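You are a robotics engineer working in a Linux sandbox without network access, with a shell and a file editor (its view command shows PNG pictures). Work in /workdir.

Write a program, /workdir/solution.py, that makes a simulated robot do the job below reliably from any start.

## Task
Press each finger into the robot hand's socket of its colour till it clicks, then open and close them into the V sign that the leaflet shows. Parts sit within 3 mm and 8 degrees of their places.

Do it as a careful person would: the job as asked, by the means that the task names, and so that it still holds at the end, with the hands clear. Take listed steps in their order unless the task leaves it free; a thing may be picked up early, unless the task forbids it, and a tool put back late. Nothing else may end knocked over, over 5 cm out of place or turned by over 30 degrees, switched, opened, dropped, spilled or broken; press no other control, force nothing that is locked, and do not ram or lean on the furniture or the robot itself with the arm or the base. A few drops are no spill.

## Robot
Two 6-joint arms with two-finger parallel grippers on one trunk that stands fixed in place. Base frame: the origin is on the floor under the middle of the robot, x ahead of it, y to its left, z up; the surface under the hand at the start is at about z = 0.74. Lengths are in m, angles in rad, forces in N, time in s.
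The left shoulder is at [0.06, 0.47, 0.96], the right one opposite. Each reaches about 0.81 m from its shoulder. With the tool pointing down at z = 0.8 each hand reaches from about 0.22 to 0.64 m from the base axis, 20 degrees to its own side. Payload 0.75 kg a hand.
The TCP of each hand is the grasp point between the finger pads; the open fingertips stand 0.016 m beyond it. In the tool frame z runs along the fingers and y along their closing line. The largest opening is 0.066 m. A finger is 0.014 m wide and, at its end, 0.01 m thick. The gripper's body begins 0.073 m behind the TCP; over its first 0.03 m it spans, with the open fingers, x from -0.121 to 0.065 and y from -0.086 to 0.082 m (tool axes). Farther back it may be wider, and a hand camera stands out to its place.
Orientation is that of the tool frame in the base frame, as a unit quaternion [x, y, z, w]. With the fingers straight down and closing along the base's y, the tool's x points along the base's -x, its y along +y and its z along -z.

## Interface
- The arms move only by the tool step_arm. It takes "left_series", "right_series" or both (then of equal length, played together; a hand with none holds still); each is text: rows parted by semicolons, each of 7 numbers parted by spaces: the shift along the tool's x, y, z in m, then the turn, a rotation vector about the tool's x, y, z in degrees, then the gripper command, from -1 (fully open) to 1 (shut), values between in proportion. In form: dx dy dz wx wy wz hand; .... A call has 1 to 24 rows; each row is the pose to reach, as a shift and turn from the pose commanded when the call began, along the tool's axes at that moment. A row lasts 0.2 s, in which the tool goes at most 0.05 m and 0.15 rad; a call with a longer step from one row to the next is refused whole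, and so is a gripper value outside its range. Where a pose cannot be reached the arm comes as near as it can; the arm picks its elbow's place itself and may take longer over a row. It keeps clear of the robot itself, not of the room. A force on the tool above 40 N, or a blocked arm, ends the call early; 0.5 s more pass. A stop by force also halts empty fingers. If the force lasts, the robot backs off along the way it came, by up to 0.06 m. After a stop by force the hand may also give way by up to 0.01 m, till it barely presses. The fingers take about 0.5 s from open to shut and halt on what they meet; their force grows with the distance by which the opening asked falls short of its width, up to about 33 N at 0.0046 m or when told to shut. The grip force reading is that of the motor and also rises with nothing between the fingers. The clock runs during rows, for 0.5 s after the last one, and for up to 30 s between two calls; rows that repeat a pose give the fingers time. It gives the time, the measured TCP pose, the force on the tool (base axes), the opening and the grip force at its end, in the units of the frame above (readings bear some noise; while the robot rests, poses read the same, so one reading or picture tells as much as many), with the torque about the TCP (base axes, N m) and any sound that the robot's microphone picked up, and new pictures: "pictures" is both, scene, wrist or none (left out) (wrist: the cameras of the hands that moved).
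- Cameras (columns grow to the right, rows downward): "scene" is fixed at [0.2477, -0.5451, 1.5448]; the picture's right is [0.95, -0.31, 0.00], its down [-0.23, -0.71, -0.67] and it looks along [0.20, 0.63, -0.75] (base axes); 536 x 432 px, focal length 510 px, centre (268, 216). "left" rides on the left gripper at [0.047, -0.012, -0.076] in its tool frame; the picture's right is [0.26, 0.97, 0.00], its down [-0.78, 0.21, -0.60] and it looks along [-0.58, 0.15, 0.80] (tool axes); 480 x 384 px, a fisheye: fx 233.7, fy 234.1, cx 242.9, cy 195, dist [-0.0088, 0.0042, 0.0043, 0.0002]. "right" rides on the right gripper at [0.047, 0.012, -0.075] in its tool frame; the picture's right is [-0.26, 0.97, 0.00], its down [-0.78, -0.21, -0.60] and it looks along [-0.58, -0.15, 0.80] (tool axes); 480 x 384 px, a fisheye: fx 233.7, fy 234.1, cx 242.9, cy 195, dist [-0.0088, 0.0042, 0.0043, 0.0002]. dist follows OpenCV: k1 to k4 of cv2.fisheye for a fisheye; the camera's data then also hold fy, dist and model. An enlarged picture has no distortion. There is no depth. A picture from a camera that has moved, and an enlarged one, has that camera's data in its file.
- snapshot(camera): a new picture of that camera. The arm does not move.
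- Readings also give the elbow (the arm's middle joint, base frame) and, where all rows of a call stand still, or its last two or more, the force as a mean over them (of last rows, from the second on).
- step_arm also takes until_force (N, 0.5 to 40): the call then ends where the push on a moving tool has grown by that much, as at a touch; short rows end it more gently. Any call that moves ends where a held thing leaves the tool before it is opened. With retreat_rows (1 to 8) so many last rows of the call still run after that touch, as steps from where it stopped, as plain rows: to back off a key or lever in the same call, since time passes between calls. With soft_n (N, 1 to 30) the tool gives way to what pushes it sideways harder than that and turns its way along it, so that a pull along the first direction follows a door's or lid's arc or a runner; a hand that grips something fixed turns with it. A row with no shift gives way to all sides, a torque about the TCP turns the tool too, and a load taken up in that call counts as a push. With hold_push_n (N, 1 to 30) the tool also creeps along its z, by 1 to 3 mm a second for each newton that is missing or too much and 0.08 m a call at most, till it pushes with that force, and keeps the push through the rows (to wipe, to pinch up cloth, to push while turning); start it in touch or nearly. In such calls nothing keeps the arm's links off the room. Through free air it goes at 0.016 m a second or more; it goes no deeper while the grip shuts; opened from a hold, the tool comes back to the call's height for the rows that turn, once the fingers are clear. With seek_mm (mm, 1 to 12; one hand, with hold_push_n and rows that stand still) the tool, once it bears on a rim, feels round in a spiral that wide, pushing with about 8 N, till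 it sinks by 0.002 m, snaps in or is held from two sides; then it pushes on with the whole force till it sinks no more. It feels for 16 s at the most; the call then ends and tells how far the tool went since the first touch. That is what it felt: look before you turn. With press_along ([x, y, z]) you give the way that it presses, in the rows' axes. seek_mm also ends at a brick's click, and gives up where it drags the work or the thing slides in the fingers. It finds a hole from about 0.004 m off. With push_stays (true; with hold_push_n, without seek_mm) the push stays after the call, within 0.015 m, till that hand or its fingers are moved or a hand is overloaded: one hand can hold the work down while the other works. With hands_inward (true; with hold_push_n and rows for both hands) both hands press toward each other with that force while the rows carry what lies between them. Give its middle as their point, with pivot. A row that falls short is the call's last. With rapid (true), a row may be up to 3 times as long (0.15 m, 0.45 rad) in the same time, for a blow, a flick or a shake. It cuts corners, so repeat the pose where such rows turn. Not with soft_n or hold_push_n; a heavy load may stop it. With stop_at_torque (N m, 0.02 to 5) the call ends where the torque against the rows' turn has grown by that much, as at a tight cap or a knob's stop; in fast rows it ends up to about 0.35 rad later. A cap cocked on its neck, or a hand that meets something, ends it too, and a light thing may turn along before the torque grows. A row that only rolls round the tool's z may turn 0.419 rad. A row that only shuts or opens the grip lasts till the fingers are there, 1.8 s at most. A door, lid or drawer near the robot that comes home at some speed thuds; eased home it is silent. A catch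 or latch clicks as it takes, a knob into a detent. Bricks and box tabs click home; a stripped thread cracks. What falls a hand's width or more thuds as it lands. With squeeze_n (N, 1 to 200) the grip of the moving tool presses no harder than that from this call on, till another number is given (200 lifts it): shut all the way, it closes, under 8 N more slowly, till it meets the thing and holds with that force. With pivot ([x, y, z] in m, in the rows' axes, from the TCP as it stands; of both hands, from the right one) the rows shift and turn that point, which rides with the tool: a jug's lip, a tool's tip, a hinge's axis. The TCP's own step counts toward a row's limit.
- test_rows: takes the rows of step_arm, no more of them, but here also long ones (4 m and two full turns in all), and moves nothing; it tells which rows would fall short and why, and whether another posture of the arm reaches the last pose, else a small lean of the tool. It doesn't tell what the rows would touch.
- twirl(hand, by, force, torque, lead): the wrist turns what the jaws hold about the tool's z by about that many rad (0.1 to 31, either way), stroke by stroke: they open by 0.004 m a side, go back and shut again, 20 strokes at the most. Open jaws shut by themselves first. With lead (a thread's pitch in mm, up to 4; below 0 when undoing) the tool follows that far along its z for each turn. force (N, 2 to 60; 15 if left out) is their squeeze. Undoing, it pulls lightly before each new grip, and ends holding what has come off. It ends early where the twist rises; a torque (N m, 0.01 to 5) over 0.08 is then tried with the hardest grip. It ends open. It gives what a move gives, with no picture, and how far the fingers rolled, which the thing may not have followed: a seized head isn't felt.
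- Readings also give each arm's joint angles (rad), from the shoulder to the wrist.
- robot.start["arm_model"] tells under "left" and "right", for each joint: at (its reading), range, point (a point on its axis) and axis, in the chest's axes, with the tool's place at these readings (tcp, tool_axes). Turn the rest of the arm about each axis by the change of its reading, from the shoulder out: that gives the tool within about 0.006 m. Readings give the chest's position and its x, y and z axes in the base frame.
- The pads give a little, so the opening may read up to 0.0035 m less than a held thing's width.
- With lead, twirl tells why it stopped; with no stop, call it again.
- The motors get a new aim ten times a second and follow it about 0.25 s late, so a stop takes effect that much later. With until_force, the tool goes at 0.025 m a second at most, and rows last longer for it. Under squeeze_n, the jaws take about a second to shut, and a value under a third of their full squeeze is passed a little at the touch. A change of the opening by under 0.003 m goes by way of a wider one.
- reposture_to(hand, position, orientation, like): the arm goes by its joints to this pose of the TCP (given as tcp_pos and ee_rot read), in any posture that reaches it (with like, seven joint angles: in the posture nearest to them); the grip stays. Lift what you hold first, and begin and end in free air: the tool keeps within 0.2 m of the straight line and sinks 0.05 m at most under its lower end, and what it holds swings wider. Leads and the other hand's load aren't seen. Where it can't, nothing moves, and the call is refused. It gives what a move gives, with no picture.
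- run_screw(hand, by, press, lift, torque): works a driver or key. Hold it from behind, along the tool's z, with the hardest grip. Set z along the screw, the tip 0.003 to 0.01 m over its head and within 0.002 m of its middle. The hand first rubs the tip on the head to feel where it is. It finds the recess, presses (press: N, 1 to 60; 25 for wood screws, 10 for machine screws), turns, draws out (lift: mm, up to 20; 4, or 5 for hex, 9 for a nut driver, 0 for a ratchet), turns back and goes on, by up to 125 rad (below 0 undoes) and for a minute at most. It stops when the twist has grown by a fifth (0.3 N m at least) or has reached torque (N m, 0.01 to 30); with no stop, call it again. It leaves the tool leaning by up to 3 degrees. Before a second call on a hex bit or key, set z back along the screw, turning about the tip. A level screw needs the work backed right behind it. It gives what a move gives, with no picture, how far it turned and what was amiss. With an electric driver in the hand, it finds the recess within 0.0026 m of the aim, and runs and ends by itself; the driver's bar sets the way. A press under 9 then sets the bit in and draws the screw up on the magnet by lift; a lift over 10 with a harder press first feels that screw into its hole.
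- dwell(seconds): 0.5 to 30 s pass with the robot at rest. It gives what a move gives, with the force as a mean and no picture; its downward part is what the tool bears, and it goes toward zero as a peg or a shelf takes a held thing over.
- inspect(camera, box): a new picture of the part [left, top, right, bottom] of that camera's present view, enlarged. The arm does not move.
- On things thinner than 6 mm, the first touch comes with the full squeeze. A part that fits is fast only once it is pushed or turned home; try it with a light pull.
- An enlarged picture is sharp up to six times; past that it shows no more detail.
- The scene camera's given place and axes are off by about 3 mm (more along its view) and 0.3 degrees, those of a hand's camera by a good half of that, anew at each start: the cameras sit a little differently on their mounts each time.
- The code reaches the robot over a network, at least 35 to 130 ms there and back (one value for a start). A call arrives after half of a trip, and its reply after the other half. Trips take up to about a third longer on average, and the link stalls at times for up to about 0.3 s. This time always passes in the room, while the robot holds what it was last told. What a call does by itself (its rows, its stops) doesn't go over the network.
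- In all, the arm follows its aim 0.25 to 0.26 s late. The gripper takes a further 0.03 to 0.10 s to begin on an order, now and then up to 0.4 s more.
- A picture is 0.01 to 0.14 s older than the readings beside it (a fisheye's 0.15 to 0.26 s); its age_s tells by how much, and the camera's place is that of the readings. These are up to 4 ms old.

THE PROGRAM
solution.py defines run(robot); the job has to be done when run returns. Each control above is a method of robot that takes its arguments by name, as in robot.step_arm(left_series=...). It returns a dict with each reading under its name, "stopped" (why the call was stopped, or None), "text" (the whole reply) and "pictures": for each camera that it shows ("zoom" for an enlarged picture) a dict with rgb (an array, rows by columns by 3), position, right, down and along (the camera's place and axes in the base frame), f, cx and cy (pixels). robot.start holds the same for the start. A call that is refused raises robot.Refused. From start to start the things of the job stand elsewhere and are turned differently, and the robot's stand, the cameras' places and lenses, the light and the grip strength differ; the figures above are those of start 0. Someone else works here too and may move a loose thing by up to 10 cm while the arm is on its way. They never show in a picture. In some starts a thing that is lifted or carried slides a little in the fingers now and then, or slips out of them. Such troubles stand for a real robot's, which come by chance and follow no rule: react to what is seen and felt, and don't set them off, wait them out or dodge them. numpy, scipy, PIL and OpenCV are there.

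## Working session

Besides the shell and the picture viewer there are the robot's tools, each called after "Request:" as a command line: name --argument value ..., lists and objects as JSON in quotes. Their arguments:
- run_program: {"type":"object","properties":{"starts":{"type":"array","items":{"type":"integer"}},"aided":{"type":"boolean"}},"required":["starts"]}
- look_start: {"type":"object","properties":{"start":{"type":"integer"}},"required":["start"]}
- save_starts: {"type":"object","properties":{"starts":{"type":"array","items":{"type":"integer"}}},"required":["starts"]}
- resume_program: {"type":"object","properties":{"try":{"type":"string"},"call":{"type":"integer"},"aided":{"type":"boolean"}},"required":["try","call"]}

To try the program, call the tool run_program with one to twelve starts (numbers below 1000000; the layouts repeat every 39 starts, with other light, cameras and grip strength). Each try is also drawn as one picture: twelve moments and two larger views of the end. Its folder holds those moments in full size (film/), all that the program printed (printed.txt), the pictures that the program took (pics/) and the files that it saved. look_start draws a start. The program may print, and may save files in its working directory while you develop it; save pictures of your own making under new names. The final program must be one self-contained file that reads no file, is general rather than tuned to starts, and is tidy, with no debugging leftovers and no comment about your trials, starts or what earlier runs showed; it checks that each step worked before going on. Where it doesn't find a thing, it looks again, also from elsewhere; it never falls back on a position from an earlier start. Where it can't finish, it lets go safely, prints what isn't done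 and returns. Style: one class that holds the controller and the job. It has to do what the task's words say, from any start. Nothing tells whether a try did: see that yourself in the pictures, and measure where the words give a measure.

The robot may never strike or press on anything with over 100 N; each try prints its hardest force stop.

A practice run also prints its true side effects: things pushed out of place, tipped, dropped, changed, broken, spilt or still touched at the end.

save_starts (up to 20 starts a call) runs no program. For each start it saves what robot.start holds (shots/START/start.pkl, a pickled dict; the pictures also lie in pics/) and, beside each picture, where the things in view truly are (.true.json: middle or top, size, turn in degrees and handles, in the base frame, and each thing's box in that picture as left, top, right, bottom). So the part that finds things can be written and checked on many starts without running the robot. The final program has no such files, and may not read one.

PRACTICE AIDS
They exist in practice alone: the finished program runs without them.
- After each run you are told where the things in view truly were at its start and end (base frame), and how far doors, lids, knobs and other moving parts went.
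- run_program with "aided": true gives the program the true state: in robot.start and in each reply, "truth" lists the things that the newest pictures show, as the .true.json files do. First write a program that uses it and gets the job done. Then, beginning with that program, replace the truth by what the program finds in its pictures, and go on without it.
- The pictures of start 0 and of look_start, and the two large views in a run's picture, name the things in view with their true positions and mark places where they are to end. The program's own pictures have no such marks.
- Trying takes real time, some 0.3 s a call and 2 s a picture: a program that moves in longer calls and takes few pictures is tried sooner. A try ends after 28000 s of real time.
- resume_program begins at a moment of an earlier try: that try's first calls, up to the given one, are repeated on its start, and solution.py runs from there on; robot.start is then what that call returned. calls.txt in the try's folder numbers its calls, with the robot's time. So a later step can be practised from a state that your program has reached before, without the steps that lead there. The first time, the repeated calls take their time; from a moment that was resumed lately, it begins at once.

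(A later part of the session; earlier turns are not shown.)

```bash
cd /workdir; ls; wc -l src/*.py dev/*.py; cat solution.py
```

```text
__pycache__
dev
mont.py
pics
runs
shots
solution.py
src
start0
tmp
tr.sh
ts.sh
    70 src/a_geometry.py
    68 src/b_shapes.py
    76 src/c_models.py
   260 src/d_vision.py
    79 src/e_arm.py
    93 src/f_room.py
   175 src/g_grips.py
    56 src/m_job.py
   245 src/p_plan.py
    24 src/p_plan2.py
    95 src/q_moves.py
   101 src/r_look.py
    70 src/r_survey.py
   154 src/s_fetch.py
    51 src/t_pose.py
    41 src/u_run.py
   122 dev/aid.py
    41 dev/ba.py
    50 dev/base.py
   103 dev/ctl.py
    40 dev/fit_fing.py
    30 dev/fit_fing2.py
    20 dev/fit_hand.py
    16 dev/layouts.py
    14 dev/lib.py
    15 dev/off.py
     9 dev/plot.py
    59 dev/pm.py
    52 dev/tools.py
  2229 total
import sys; sys.path.insert(0,'/workdir/dev')
from aid import *
def run(robot):
    j=Dev(Spy(robot))
    try: j.run()
    except Exception as e:
        log(traceback.format_exc()); print(repr(e))
    j.dump()
```

```bash
cd /workdir; cat src/a_geometry.py src/b_shapes.py src/c_models.py
```

```text
import functools
import itertools
from types import SimpleNamespace

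import cv2
import numpy as np
from scipy.sparse.csgraph import dijkstra
from scipy.spatial import ConvexHull
from scipy.spatial.transform import Rotation

MM = 0.001
DEG = np.pi / 180
X, Y, Z = np.eye(3)
TABLE = 0.74


# ---------------------------------------------------------------- poses

def pose(turn=(0, 0, 0), at=(0, 0, 0)):
    """4 x 4 pose from a rotation vector and a position."""
    T = np.eye(4)
    T[:3, :3] = cv2.Rodrigues(np.asarray(turn, float))[0]
    T[:3, 3] = at
    return T


def shift(x=0.0, y=0.0, z=0.0):
    T = np.eye(4)
    T[:3, 3] = x, y, z
    return T


def spin(axis, degrees):
    return pose(axis * degrees * DEG)


def inv(T):
    U = np.eye(4)
    U[:3, :3] = T[:3, :3].T
    U[:3, 3] = -U[:3, :3] @ T[:3, 3]
    return U


def carry(T, points):
    return np.asarray(points) @ T[:3, :3].T + T[:3, 3]


def turn_of(T):
    return Rotation.from_matrix(T[:3, :3]).as_rotvec()


def unit(v):
    return v / np.maximum(np.linalg.norm(v, axis=-1, keepdims=True), 1e-12)


def between(A, B, t):
    """The pose a share t of the way from A to B."""
    D = inv(A) @ B
    return A @ pose(turn_of(D) * t, D[:3, 3] * t)


def apart(A, B):
    """Distance and angle between two poses."""
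    D = inv(A) @ B
    return np.linalg.norm(D[:3, 3]), np.linalg.norm(turn_of(D))


def heading(T):
    return np.degrees(np.arctan2(T[1, 0], T[0, 0]))


# ---------------------------------------------------------------- shapes (drawn in mm)

WHITE, BLACK, SHADE, RED, ORANGE, YELLOW, GREEN, BLUE, UNKNOWN = range(9)


def outline(half_x, half_y, radius=0.0, steps=4):
    """Corner points of a rounded rectangle, counter-clockwise."""
    points = []
    for k, (sx, sy) in enumerate([(1, 1), (-1, 1), (-1, -1), (1, -1)]):
        for a in np.radians(90 * k + np.linspace(0, 90, steps + 1 if radius else 1)):
            points.append([sx * (half_x - radius) + radius * np.cos(a), sy * (half_y - radius) + radius * np.sin(a)])
    return np.array(points)


def circle(radius, steps=24):
    a = np.arange(steps) * 2 * np.pi / steps
    return radius * np.c_[np.cos(a), np.sin(a)]


def stack(*layers, at=(0, 0)):
    """Points of (outline, height) layers."""
    return np.vstack([np.c_[points + at, np.full(len(points), z)] for points, z in layers])


def prism(points, z0, z1, at=(0, 0)):
    return stack((points, z0), (points, z1), at=at)


def edge_samples(a, b, normals, tones, spacing):
    """Rows of point, direction, the two faces' normals, inner and outer tone and share of the length."""
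    length = np.linalg.norm(b - a)
    n = max(1, round(length / spacing))
    return [np.r_[a + (b - a) * (i + 0.5) / n, (b - a) / length, *normals, *tones, length / n] for i in range(n)]


def solid(points, tone, sharp=False, spacing=1.5):
    """A convex solid. Its silhouette counts as an edge, and so do its creases if it is sharp."""
    points = np.asarray(points, float) * MM
    hull = ConvexHull(points)
    rows = []
    for i, near in enumerate(hull.neighbors):
        for k, j in enumerate(near):
            if j > i and hull.equations[i, :3] @ hull.equations[j, :3] < 0.9999:
                a, b = points[np.delete(hull.simplices[i], k)]
                rows += edge_samples(a, b, hull.equations[[i, j], :3], (tone, UNKNOWN), spacing * MM)
    middle = (points.min(0) + points.max(0)) / 2
    return SimpleNamespace(planes=np.unique(hull.equations.round(7), axis=0), middle=middle, tone=tone, sharp=sharp,
                           radius=np.linalg.norm(points - middle, axis=1).max(), edges=np.array(rows), marks=[])


def mark(host, points, normal, inside, outside, spacing=1.5, slope=0.0):
    """Draws a closed line (counter-clockwise about normal) on a solid; slope leans its face inward."""
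    points = np.asarray(points, float) * MM
    for a, b in zip(points, np.roll(points, -1, 0)):
        outward = unit(np.cross(b - a, normal))
        host.marks += edge_samples(a, b, (unit(normal - slope * outward), outward), (inside, outside), spacing * MM)


def body(*solids):
    """A rigid group of solids with all their edge samples in one table."""
    rows = [np.c_[table, np.full((len(table), 3), (i, kind, s.sharp))]
            for i, s in enumerate(solids) for kind, table in enumerate((s.edges, s.marks)) if len(table)]
    t = np.vstack(rows)
    return SimpleNamespace(solids=solids, point=t[:, :3], direction=t[:, 3:6], n1=t[:, 6:9], n2=t[:, 9:12],
                           inside=t[:, 12].astype(int), outside=t[:, 13].astype(int), length=t[:, 14],
                           owner=t[:, 15].astype(int), drawn=t[:, 16] > 0, sharp=t[:, 17] > 0)



# ---------------------------------------------------------------- the parts
# The hand's frame sits on the middle of its top face, with the palm toward -y. A finger's frame sits under its
# collar and is turned like the hand once it is in its socket. The holder's frame sits on the thumb's slot.

def finger_shape(tone, slot, socket, hinge, lengths):
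    """A finger: a base with peg and collar, then one segment for each length, each on a hinge about its x."""
    hinge = shift(z=18 * MM) @ hinge
    section, arc = outline(8.8, 8.3, 4.7), np.radians(np.arange(0, 181, 20))
    cheek = np.vstack([8.2 * np.c_[np.cos(arc), np.sin(arc)], [[-8.2, -10], [8.2, -10]]])

    def cheeks(T):
        return [solid(carry(T, prism(cheek, 4.8 * s, 9.2 * s)[:, [2, 0, 1]] * MM) / MM, WHITE, True) for s in (1, -1)]

    def shaft(end):
        return [solid(prism(circle(7, 16), -4.6, 4.6)[:, [2, 0, 1]], WHITE), solid(prism(outline(4.6, 6), 0, 11), WHITE),
                solid(prism(section, 11, end), WHITE)]

    peg = prism(np.array([[3.4, -4.5], [5.8, 4.5], [-5.8, 4.5], [-3.4, -4.5]]), -14, 0)
    bodies = [body(solid(prism(outline(9.15, 8.9), 0, 8.7), tone), solid(peg, tone), *cheeks(hinge))]
    bodies += [body(*shaft(length - 10), *cheeks(shift(z=length * MM))) for length in lengths[:-1]]
    end = lengths[-1]
    dome = [(section * scale, end - drop) for scale, drop in ((1, 17), (1, 9.9), (0.94, 5.8), (0.78, 2.3), (0.54, 0))]
    bodies.append(body(*shaft(end - 17), solid(stack(*dome), tone)))
    return SimpleNamespace(tone=tone, slot=shift(slot * MM), socket=shift(*np.array(socket) * MM), hinge=hinge,
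                           lengths=np.array(lengths) * MM, bodies=bodies)


FINGERS = {"blue": finger_shape(BLUE, -92, (-36, 0, 0), spin(Y, -8), (34.3, 35)),
           "red": finger_shape(RED, -46, (36, 0, 0), spin(Y, 12), (39.1, 43.2)),
           "orange": finger_shape(ORANGE, 0, (64, -24, -62), spin(Z, -90), (59.2,)),
           "green": finger_shape(GREEN, 46, (-12, 0, 0), spin(Y, -7), (40.2, 42.1)),
           "yellow": finger_shape(YELLOW, 92, (12, 0, 0), spin(Y, -7), (45.1, 44.5))}


def segments(name, T, bends):
    """Poses of a finger's base and segments, for its hinges' angles in degrees."""
    shape = FINGERS[name]
    poses, joint = [T], T @ shape.hinge
    for length, bend in zip(shape.lengths, bends):
        poses.append(joint @ spin(X, bend))
        joint = poses[-1] @ shift(z=length)
    return poses


def hand_shape():
    bar = solid(prism(outline(50, 13, 4), -16, 0), WHITE, True, 2)
    block = solid(prism(outline(13, 13, 4), -78, -62, at=(64, -24)), WHITE, True, 2)
    rim = np.array([[4.6, -6], [7.7, 6], [-7.7, 6], [-4.6, -6]])
    hole = np.array([[3.7, -4.8], [6.2, 4.8], [-6.2, 4.8], [-3.7, -4.8]])
    for name, finger in FINGERS.items():
        host, (x, y, z) = block if name == "orange" else bar, finger.socket[:3, 3] / MM
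        mark(host, stack((rim, z), at=(x, y)), Z, WHITE, WHITE)
        mark(host, stack((hole, z - 1.0), at=(x, y)), Z, SHADE, WHITE, slope=1.0)
        mark(host, prism(circle(5.2, 16), y - 13.3, 0, at=(x, z - 7.7))[:16, [0, 2, 1]], -Y, finger.tone, WHITE)
    palm = stack(*[(outline(half, 13, 3, 2), z) for half, z in ((50, -16), (49, -48), (24, -86))])
    strut = prism(np.array([[20, -13], [44, 8], [76, -14], [76, -35], [54, -36]]), -85, -78)
    column = stack((circle(28, 32), -98), (circle(30, 32), -100), (circle(33.5, 32), -135))
    plate = stack((outline(76, 68, 12), -156), (outline(76, 68, 12), -148), (outline(68, 59, 1, 2), -140))
    return body(bar, block, *[solid(points, tone, spacing=4) for points, tone in (
        (palm, WHITE), (prism(outline(20.6, 16.8, 3, 2), -98, -86), WHITE), (strut, WHITE), (column, BLACK),
        (prism(circle(36, 32), -140, -135), BLACK), (plate, WHITE))])


HAND = hand_shape()
HOLDER = body(solid(prism(outline(114.6, 24.6), -36, 0, at=(0, 8)), BLACK, spacing=3))
JAW_MIDDLE = shift(x=4.2 * MM)
JAW_TIP = solid([[s * x, y, z] for s in (1, -1) for x, y, z in (
    (5.1, -0.2, 15.1), (5.1, 0.3, 15.1), (24, 5, -39), (12.6, 25, -30))], BLACK)
JAW = body(JAW_TIP, solid(prism(outline(26, 10), -75, -36, at=(0, 17)), BLACK))


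def jaws(T, opening, shape=JAW):
    return [(shape, T @ JAW_MIDDLE @ spin(Z, turn) @ shift(y=opening / 2)) for turn in (0, 180)]
```

```bash
cd /workdir; cat src/d_vision.py src/e_arm.py
```

```text
# ---------------------------------------------------------------- matching shapes to pictures

GREY = np.ones(3) / 3
TINTS = {RED: (1, -0.5, -0.5), ORANGE: (1, -0.15, -0.85), YELLOW: (0.55, 0.45, -1), GREEN: (-0.65, 1, -0.35),
         BLUE: (-0.8, -0.2, 1)}
CHANNELS = np.array([TINTS.get(tone, GREY) for tone in range(9)], np.float32)


def camera_pose(picture):
    u, _, vt = np.linalg.svd(np.column_stack([picture["right"], picture["down"], picture["along"]]))
    T = shift(*picture["position"])
    T[:3, :3] = u @ vt
    return T


def project(picture, points):
    """Pixel positions of points given in the camera's frame."""
    flat, depth = points[..., :2], points[..., 2:]
    if picture.get("model") == "fisheye":
        angle = np.arctan2(np.linalg.norm(flat, axis=-1, keepdims=True), depth)
        ideal = unit(flat) * angle * np.polyval([*picture["dist"][::-1], 1], angle ** 2)
    else:
        ideal = flat / np.maximum(depth, 1e-4)
    return ideal * [picture["f"], picture.get("fy", picture["f"])] + [picture["cx"] - 0.5, picture["cy"] - 0.5]


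def first_hit(scene, rays, skip=None, grow=None):
    """Range and tone of the first solid that each unit ray from the camera meets. scene: (body, pose) pairs."""
    reach, tone = np.full(len(rays), np.inf), np.full(len(rays), UNKNOWN)
    for b, (thing, T) in enumerate(scene):
        eye, local = inv(T)[:3, 3], rays @ T[:3, :3]
        margin = grow[b] if grow else 0.0
        for i, s in enumerate(thing.solids):
            to = s.middle - eye
            near = to @ to - (local @ to) ** 2 < (s.radius + 2 * margin) ** 2
            if skip is not None:
                near &= (skip[0] != b) | (skip[1] != i)
            near = np.flatnonzero(near)
            rate = local[near] @ s.planes[:, :3].T
            t = (margin - s.planes[:, :3] @ eye - s.planes[:, 3]) / np.where(np.abs(rate) < 1e-9, 1e-9, rate)
            enter = np.where(rate < 0, t, -np.inf).max(1, initial=-np.inf)
            leave = np.where(rate >= 0, t, np.inf).min(1, initial=np.inf)
            hit = (enter < leave) & (leave > 0) & (enter < reach[near])
            reach[near[hit]], tone[near[hit]] = enter[hit], s.tone
    return reach, tone


def visible_edges(picture, scene, blockers=(), most=900):
    """Samples of the scene's edges that the picture should show, each with the contrast to expect across it."""
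    rows = []
    for b, (thing, T) in enumerate(scene):
        view = unit(inv(T)[:3, 3] - thing.point)
        f1, f2 = (thing.n1 * view).sum(1), (thing.n2 * view).sum(1)
        rim = (f1 * f2 < 0) & ~thing.drawn
        crease = thing.sharp & ~thing.drawn & (np.minimum(f1, f2) > 0.15) & ((thing.n1 * thing.n2).sum(1) < 0.8)
        i = np.flatnonzero(rim | crease | thing.drawn & (f1 > 0.2))
        outward = np.where(thing.drawn[i, None], thing.n2[i], thing.n1[i] + thing.n2[i])
        rows.append(np.c_[thing.point[i], carry(T, thing.point[i]), thing.direction[i] @ T[:3, :3].T,
                          outward @ T[:3, :3].T, thing.length[i], np.full(len(i), b), thing.owner[i], thing.inside[i],
                          thing.outside[i], rim[i], crease[i]])
    t = np.vstack(rows)
    pixel = project(picture, t[:, 3:6])
    height, width = picture["rgb"].shape[:2]
    keep = np.flatnonzero((t[:, 5] > 0.01) & (pixel > 3).all(1) & (pixel < [width - 4, height - 4]).all(1))
    keep = keep[::max(1, len(keep) // (2 * most))]
    t, pixel = t[keep], pixel[keep]
    point, link, owner = t[:, 3:6], t[:, 13].astype(int), t[:, 14].astype(int)
    inside, outside, rim, crease = t[:, 15].astype(int), t[:, 16].astype(int), t[:, 17] > 0, t[:, 18] > 0
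    ray, distance = unit(point), np.linalg.norm(point, axis=1)
    across = unit(np.cross(ray, t[:, 6:9]))
    across *= np.where((across * t[:, 9:12]).sum(1) < 0, -1, 1)[:, None]
    step = np.maximum(0.4 * MM, distance / picture["f"])[:, None]
    beyond, tone = first_hit(scene, unit(point + step * across), (link, owner))
    within, _ = first_hit(scene, unit(point - step * across), (link, owner))
    seen = within > distance - 1.0 * MM
    outside = np.where(rim, tone, np.where(crease, inside, outside))
    seen &= ~(rim & (outside == inside) & ((beyond < distance + 3 * MM) | (inside != WHITE)))
    if blockers:
        screen, _ = first_hit(blockers, ray, grow=[1.0 * MM] * len(blockers))
        seen &= screen > distance - 1.5 * MM
        outside = np.where(rim & (screen < beyond), BLACK, outside)
        seen &= (inside != BLACK) | ~np.isfinite(screen)
    tangent = project(picture, point + 0.1 * MM * t[:, 6:9]) - pixel
    normal = unit(tangent[:, ::-1] * [1, -1])
    normal *= np.where((normal * (project(picture, point + 0.1 * MM * across) - pixel)).sum(1) < 0, -1, 1)[:, None]

    tinted_in, tinted_out = np.isin(inside, list(TINTS)), np.isin(outside, list(TINTS))
    channel = np.where(tinted_in, inside, np.where(tinted_out, outside, WHITE))
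    rise = np.select([tinted_in, tinted_out, inside == outside, np.isin(inside, (BLACK, SHADE)), outside == BLACK],
                     [-1, 1, 0, 1, -1], 0)
    trust = np.select([tinted_in | tinted_out, rise != 0, outside == UNKNOWN], [2.0, 1.0, 0.6], 0.4)
    weight = trust * t[:, 12] * np.linalg.norm(tangent, axis=1) / (0.1 * MM)
    i = np.flatnonzero(seen & (weight > 0))
    return SimpleNamespace(local=t[i, :3], link=link[i], pixel=pixel[i], normal=normal[i], channel=channel[i],
                           rise=rise[i], weight=weight[i])


def gradients(picture, blur):
    """Gradient of each tone's channel; a clear step gives about 1 or more."""
    cache = picture.setdefault("gradients", {})
    if blur not in cache:
        rgb = cv2.GaussianBlur(picture["rgb"].astype(np.float32), (0, 0), blur)
        level = 0.5 * cv2.dilate(rgb.max(2), np.ones((7, 7))) + 0.25 * np.percentile(rgb, 95) + 5
        gain = (16 * np.hypot(blur, 0.8) / level)[..., None]
        cache[blur] = [cv2.Sobel(rgb, cv2.CV_32F, dx, 1 - dx, scale=1 / 8) @ CHANNELS.T * gain for dx in (1, 0)]
    return cache[blur]


def contrast(gx, gy, nx, ny, rise):
    """How well a gradient shows an edge with this normal; rise is the sign to expect, or 0 for either."""
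    over, askew = gx * nx + gy * ny, np.abs(gx * ny - gy * nx)
    return np.maximum(np.where(rise == 0, np.abs(over), over * rise) - 0.7 * askew, 0)


def nearest_edges(picture, edges, span):
    """How far along its normal each sample finds its edge, and how sure that is."""
    steps = np.linspace(-span, span, 2 * int(min(2 * span, 14)) + 1)
    at = edges.pixel[:, None] + steps[:, None] * edges.normal[:, None]
    u, v = np.clip(at, 0, np.array(picture["rgb"].shape[1::-1]) - 1.001).transpose(2, 0, 1)
    i, j, channel = v.astype(int), u.astype(int), edges.channel[:, None]
    a, b = v - i, u - j
    gx, gy = [(g[i, j, channel] * (1 - b) + g[i, j + 1, channel] * b) * (1 - a)
              + (g[i + 1, j, channel] * (1 - b) + g[i + 1, j + 1, channel] * b) * a
              for g in gradients(picture, 0.7 if span < 6 else 1.5)]
    value = contrast(gx, gy, edges.normal[:, :1], edges.normal[:, 1:], edges.rise[:, None])
    left, mid, right = value[:, :-2], value[:, 1:-1], value[:, 2:]
    strength = mid / (mid + 0.6) * (mid > left) * (mid >= right)
    i, k = np.arange(len(mid)), np.argmax(strength * np.exp(-0.8 * (steps[1:-1] / span) ** 2), 1)
    fine = 0.5 * (right - left)[i, k] / np.maximum((2 * mid - left - right)[i, k], 1e-6)
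    return steps[k + 1] + np.clip(fine, -0.5, 0.5) * (steps[1] - steps[0]), strength[i, k]


def linearised(view, edges, x):
    """Pixel positions of the edge samples at parameters x, and their derivatives."""
    def pixels(parameters):
        poses = np.array([T for _, T in view.build(parameters)])[edges.link]
        return project(view.picture, np.einsum("nij,nj->ni", poses[:, :3, :3], edges.local) + poses[:, :3, 3])

    at = pixels(x)
    return at, np.stack([pixels(x + d) - at for d in 1e-3 * np.eye(len(x))], 2) * 1e3


def guesses(view, count, stride=3):
    """The likeliest parameters, by trying many turns of the shapes at every slide across the picture."""
    chance, size = np.random.default_rng(0), view.size
    edges = visible_edges(view.picture, view.build(np.zeros(size)), view.blockers(np.zeros(size)))
    if len(edges.weight) < 10:
        return []
    total = np.cumsum(edges.weight)
    some = np.searchsorted(total, np.linspace(0, total[-1], 242)[1:-1])
    edges = SimpleNamespace(**{key: value[some] for key, value in vars(edges).items()})
    at, J = linearised(view, edges, np.zeros(size))
    mean = J.mean(0)
    slide_to_x = mean.T @ np.linalg.inv(mean @ mean.T + 1e-6 * np.eye(2))
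    reach = int(np.clip(2.8 * np.linalg.norm(mean, 2), 2 * stride, 100) / stride)
    slides = stride * (np.moveaxis(np.indices((2 * reach + 1,) * 2)[::-1], 0, 2) - reach)

    direction = np.round(np.arctan2(edges.normal[:, 1], edges.normal[:, 0]) / (np.pi / 8)).astype(int)
    kinds, kind = np.unique(np.c_[edges.channel, edges.rise, direction], axis=0, return_inverse=True)
    gx, gy = [g[::stride, ::stride] for g in gradients(view.picture, 0.75 * stride)]
    maps = np.array([contrast(gx[..., c], gy[..., c], np.cos(d * np.pi / 8), np.sin(d * np.pi / 8), r) for c, r, d in kinds])
    maps = np.pad(maps / (maps + 0.6), [(0, 0), (2 * reach,) * 2, (2 * reach,) * 2], constant_values=0.1).astype(np.float32)
    windows = np.lib.stride_tricks.sliding_window_view(maps, slides.shape[:2], (1, 2))

    def tried(x):
        x = x - slide_to_x @ mean @ x
        u, v = np.clip(np.round((at + J @ x) / stride).astype(int) + reach, 0, np.array(windows.shape[2:0:-1]) - 1).T
        slid = x + slides @ slide_to_x.T
        score = windows[kind.ravel(), v, u].mean(0) * np.exp(-0.01 * (slid ** 2).sum(2))
        return score.max(), slid.reshape(-1, size)[score.argmax()]

    trials = [tried(x) for x in chance.normal(0, 1, (250, size)) * np.linspace(0, 1.5, 250)[:, None] ** 0.3]
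    for jitter in (0.5, 0.25):
        trials = sorted(trials, key=lambda trial: -trial[0])[:12]
        trials += [tried(x + chance.normal(0, jitter, size)) for _, x in trials for _ in range(10)]
    found = []
    for _, x in sorted(trials, key=lambda trial: -trial[0]):
        if len(found) < count and all(np.linalg.norm(J @ (x - other), axis=1).mean() > 2 * stride for other in found):
            found.append(x)
    return found


def refine(views, x):
    """Moves the parameters till the shapes' edges lie on the pictures'. Tells how much of each body's edges was found."""
    for stage, reach in enumerate((9, 9, 6, 6, 4, 3, 2.5, 2.5)):
        if stage in (0, 2, 5):
            samples = [visible_edges(view.picture, view.build(x), view.blockers(x)) for view in views]
        rows = []
        for view, edges in zip(views, samples):
            edges.pixel, J = linearised(view, edges, x)
            rows.append((np.einsum("nij,ni->nj", J, edges.normal), *nearest_edges(view.picture, edges, reach), edges.weight, edges.link))
        J, gap, strength, weight, link = map(np.concatenate, zip(*rows))
        move = np.zeros(len(x))
        for _ in range(4):
            w = weight * strength / 8 / (1 + ((gap - J @ move) / (0.3 * reach)) ** 2) ** 2
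            H = J.T * w @ J + np.eye(len(x))
            move = np.linalg.solve(H, J.T @ (w * gap) - (stage >= 5) * x / (1 + x ** 2 / 4))
        x = x + move
    found = weight * ((np.abs(gap - J @ move) < 1.2) & (strength > 0.25))
    share = found.sum() / (weight.sum() + 10)
    return SimpleNamespace(x=x, error=np.sqrt(np.diag(np.linalg.inv(H))), share=share, link=link, weight=weight, found=found,
                           score=np.sqrt(share * found.sum()) * np.exp(-0.01 * x @ x))


def fit(views, search):
    """Fits the views' common parameters, each of which is expected within about 1 of 0.

    A view has a picture, build(parameters) and blockers(parameters), which give (body, pose in the camera's
    frame) pairs: of what is to be matched, and of what may hide it.
    """
    starts = [np.zeros(views[0].size)] + [x for view in views if search for x in guesses(view, 4 // len(views))]
    return max((refine(views, x) for x in starts), key=lambda result: result.score)


def camera_mount(picture, tool, opening):
    """A wrist camera's true pose in its tool's frame, from where it shows the jaws."""
    def mount(x):
        return shift(*1.7 * MM * x) @ inv(tool) @ camera_pose(picture)

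    tip = body(JAW_TIP)
    view = SimpleNamespace(picture=picture, build=lambda x: jaws(inv(mount(x)), opening, tip), blockers=lambda x: [], size=3)
    return mount(fit([view], True).x)


def in_view(lens, camera, points, blockers, depth=0.0):
    """Which points a camera at this pose has in its picture, at most a depth behind the blockers' surfaces."""
    points, blockers = carry(inv(camera), points), [(thing, inv(camera) @ T) for thing, T in blockers]
    pixel = project(lens, points)
    inside = ((pixel > 15) & (pixel < np.array(lens["rgb"].shape[1::-1]) - 15)).all(1)
    return inside & (first_hit(blockers, unit(points))[0] > np.linalg.norm(points, axis=1) - depth)


def sweep(picture, camera, things, places, count):
    """The likeliest poses of (body, pose) pairs near these places: where the picture has all their tones, and table round them."""
    chance, view = np.random.default_rng(0), inv(camera)
    rgb = np.pad(cv2.GaussianBlur(picture["rgb"].astype(np.float32), (0, 0), 0.8), [(1, 1), (1, 1), (0, 0)])
    hue, purity, value = cv2.split(cv2.cvtColor(rgb, cv2.COLOR_RGB2HSV))
    tints = np.array([RED, ORANGE, YELLOW, GREEN, BLUE, RED])[np.digitize(hue, (14, 37, 80, 180, 290))]
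    tints *= (purity > 0.45) & (value > 0.25 * np.percentile(value, 90))
    cloud = chance.choice(np.vstack([carry(T, thing.point) for thing, T in things]), 400) + chance.normal(0, 8 * MM, (400, 3))
    slides = np.array(list(itertools.product(np.arange(-45, 46, 10), np.arange(-45, 46, 10), [0]))) * MM
    trials = []
    for place in places:
        rays = unit(carry(view @ place, cloud))
        reach, tone = first_hit([(thing, view @ place @ T) for thing, T in things], rays)
        reach = np.where(np.isfinite(reach), reach, (camera[2, 3] - TABLE) / np.maximum(-rays @ camera[2, :3], 0.1))
        pixels = project(picture, (rays * reach[:, None] + (slides @ camera[:3, :3])[:, None]).astype(np.float32))
        u, v = np.clip(pixels + 1.5, 0, np.array(value.shape[::-1]) - 1).astype(int).transpose(2, 0, 1)
        level = value[v, u] / (np.percentile(value[v, u][:, tone == UNKNOWN], 60, axis=1, keepdims=True) + 1)
        seen = np.select([tints[v, u] > 0, level == 0, level < 0.5, level > 1.08], [tints[v, u], SHADE, BLACK, WHITE], UNKNOWN)
        member = np.eye(9)[tone]
        weight = member.sum(0) ** 0.3
        match = np.log(0.1 + (seen == tone) @ member / (member.sum(0) + 1)) @ weight / weight.sum()
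        trials.append((match.max(), shift(*slides[match.argmax()]) @ place))
    found = []
    for _, T in sorted(trials, key=lambda trial: -trial[0]):
        if len(found) < count and all(np.any(np.array(apart(T, other)) > (0.04, 0.4)) for other in found):
            found.append(T)
    return found

# ---------------------------------------------------------------- arm kinematics

def arm_geometry(model, chest):
    """Link lengths, joint senses and ranges of a waist-shoulder-elbow arm with a three-axis wrist."""
    real = [0, 1, 3, 4, 5, 6]
    shoulder, elbow, wrist = np.array(model["point"])[[1, 3, 5]]
    sense = np.sign(model["axis"][0][2])
    upper = np.linalg.norm(elbow - shoulder)
    return SimpleNamespace(real=real, shoulder=shoulder + chest, upper=upper, fore=np.linalg.norm(wrist - elbow),
                           tool=np.linalg.norm(model["tcp"] - wrist), sense=np.array([sense, 1, 1, sense, 1, sense]),
                           crook=np.arccos((elbow - shoulder)[2] / upper) - model["at"][1],
                           limits=np.array(model["range"])[real])


def links(arm, joints):
    """Poses of shoulder, elbow, wrist (before its roll) and tool."""
    q = joints * arm.sense
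    shoulder = pose(Z * q[0], arm.shoulder) @ pose(Y * (q[1] + arm.crook))
    elbow = shoulder @ pose(Y * (q[2] - arm.crook), Z * arm.upper)
    wrist = elbow @ pose(Z * q[3], Z * arm.fore) @ pose(Y * q[4])
    return shoulder, elbow, wrist, wrist @ pose(Z * q[5], Z * arm.tool)


def posture(arm, T):
    """Joint angles, elbow up and wrist bent forward, that put the tool at T (one pose or an array of them)."""
    wrist = T[..., :3, 3] - arm.tool * T[..., :3, 2] - arm.shoulder
    span = np.linalg.norm(wrist, axis=-1)
    bend = np.arccos(np.clip((span ** 2 - arm.upper ** 2 - arm.fore ** 2) / (2 * arm.upper * arm.fore), -1, 1))
    lean = np.arccos(wrist[..., 2] / span) - np.arctan2(arm.fore * np.sin(bend), arm.upper + arm.fore * np.cos(bend))
    waist = np.arctan2(wrist[..., 1], wrist[..., 0])
    cw, sw, cp, sp = np.cos(waist), np.sin(waist), np.cos(lean + bend), np.sin(lean + bend)
    x, y, z = np.moveaxis(T[..., :3, :3], (-2, -1), (0, 1))
    R = np.array([cp * (cw * x + sw * y) - sp * z, cw * y - sw * x, sp * (cw * x + sw * y) + cp * z])
    return arm.sense * np.stack([waist, lean - arm.crook, bend + arm.crook, np.arctan2(R[1, 2], R[0, 2]),
                                 np.arccos(np.clip(R[2, 2], -1, 1)), np.arctan2(R[2, 1], -R[2, 0])], -1)


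def strain(arm, joints, spare=0.12):
    """A cost that grows toward the joints' limits, straight joints and the folded elbow, and is infinite close to them."""
    lowest = np.maximum(arm.limits[:, 0], [-np.inf, -np.inf, arm.crook + 0.2, -np.inf, 0.2, -np.inf])
    highest = np.minimum(arm.limits[:, 1], [np.inf, np.inf, 2.75, np.inf, np.inf, np.inf])
    slack = np.minimum(joints - lowest, highest - joints) - spare
    return np.where(slack.min(-1) > 0, 2 * np.exp(-np.abs(slack) / 0.2).sum(-1), np.inf)


def dead_band(arm, joints):
    """How far each joint's aim can lie below and above its angle before it moves; the shoulder's takes in the sag."""
    wrist = links(arm, joints)[2][:3, 3] - arm.shoulder
    return -0.001 * np.array([2, 7 + 72 * np.hypot(*wrist[:2]), 11, 1, 4, 1.5]), 0.001 * np.array([2, 0, 1, 1, 1.5, 1.5])


def best_way(stops, crowding):
    """Joint angles, one for each row, that lead from the first stop to the second by way of any others; or None.

    A leg costs its rows and their crowding(joints), which is worked out only for legs that promise the best way.
    """
    def leg(a, b):
        return np.linspace(stops[a], stops[b], int(rows[a, b]) + 2)[1:]

    change = np.abs(stops[:, None] - stops)
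    rows = np.maximum(change @ (0.55, 0.55, 0.42, 0.15, 0.22, 0.06) / 0.04, change.sum(2) / 0.13)
    cost, known = 1 + 1.6 * rows, set()
    for _ in range(1500):
        previous, way = dijkstra(cost, indices=1, return_predecessors=True)[1], [0]
        while way[-1] > 1 or len(way) == 1:
            way.append(previous[way[-1]])
        if way[-1] < 0:
            break
        legs = list(zip(way, way[1:]))
        if known.issuperset(legs):
            return np.vstack([leg(a, b) for a, b in legs])
        for a, b in set(legs) - known:
            total = 1 + rows[a, b]
            for joints in leg(a, b):
                total += crowding(joints) if np.isfinite(total) else 0
            cost[a, b] = cost[b, a] = total
            known.update({(a, b), (b, a)})
    return None
```

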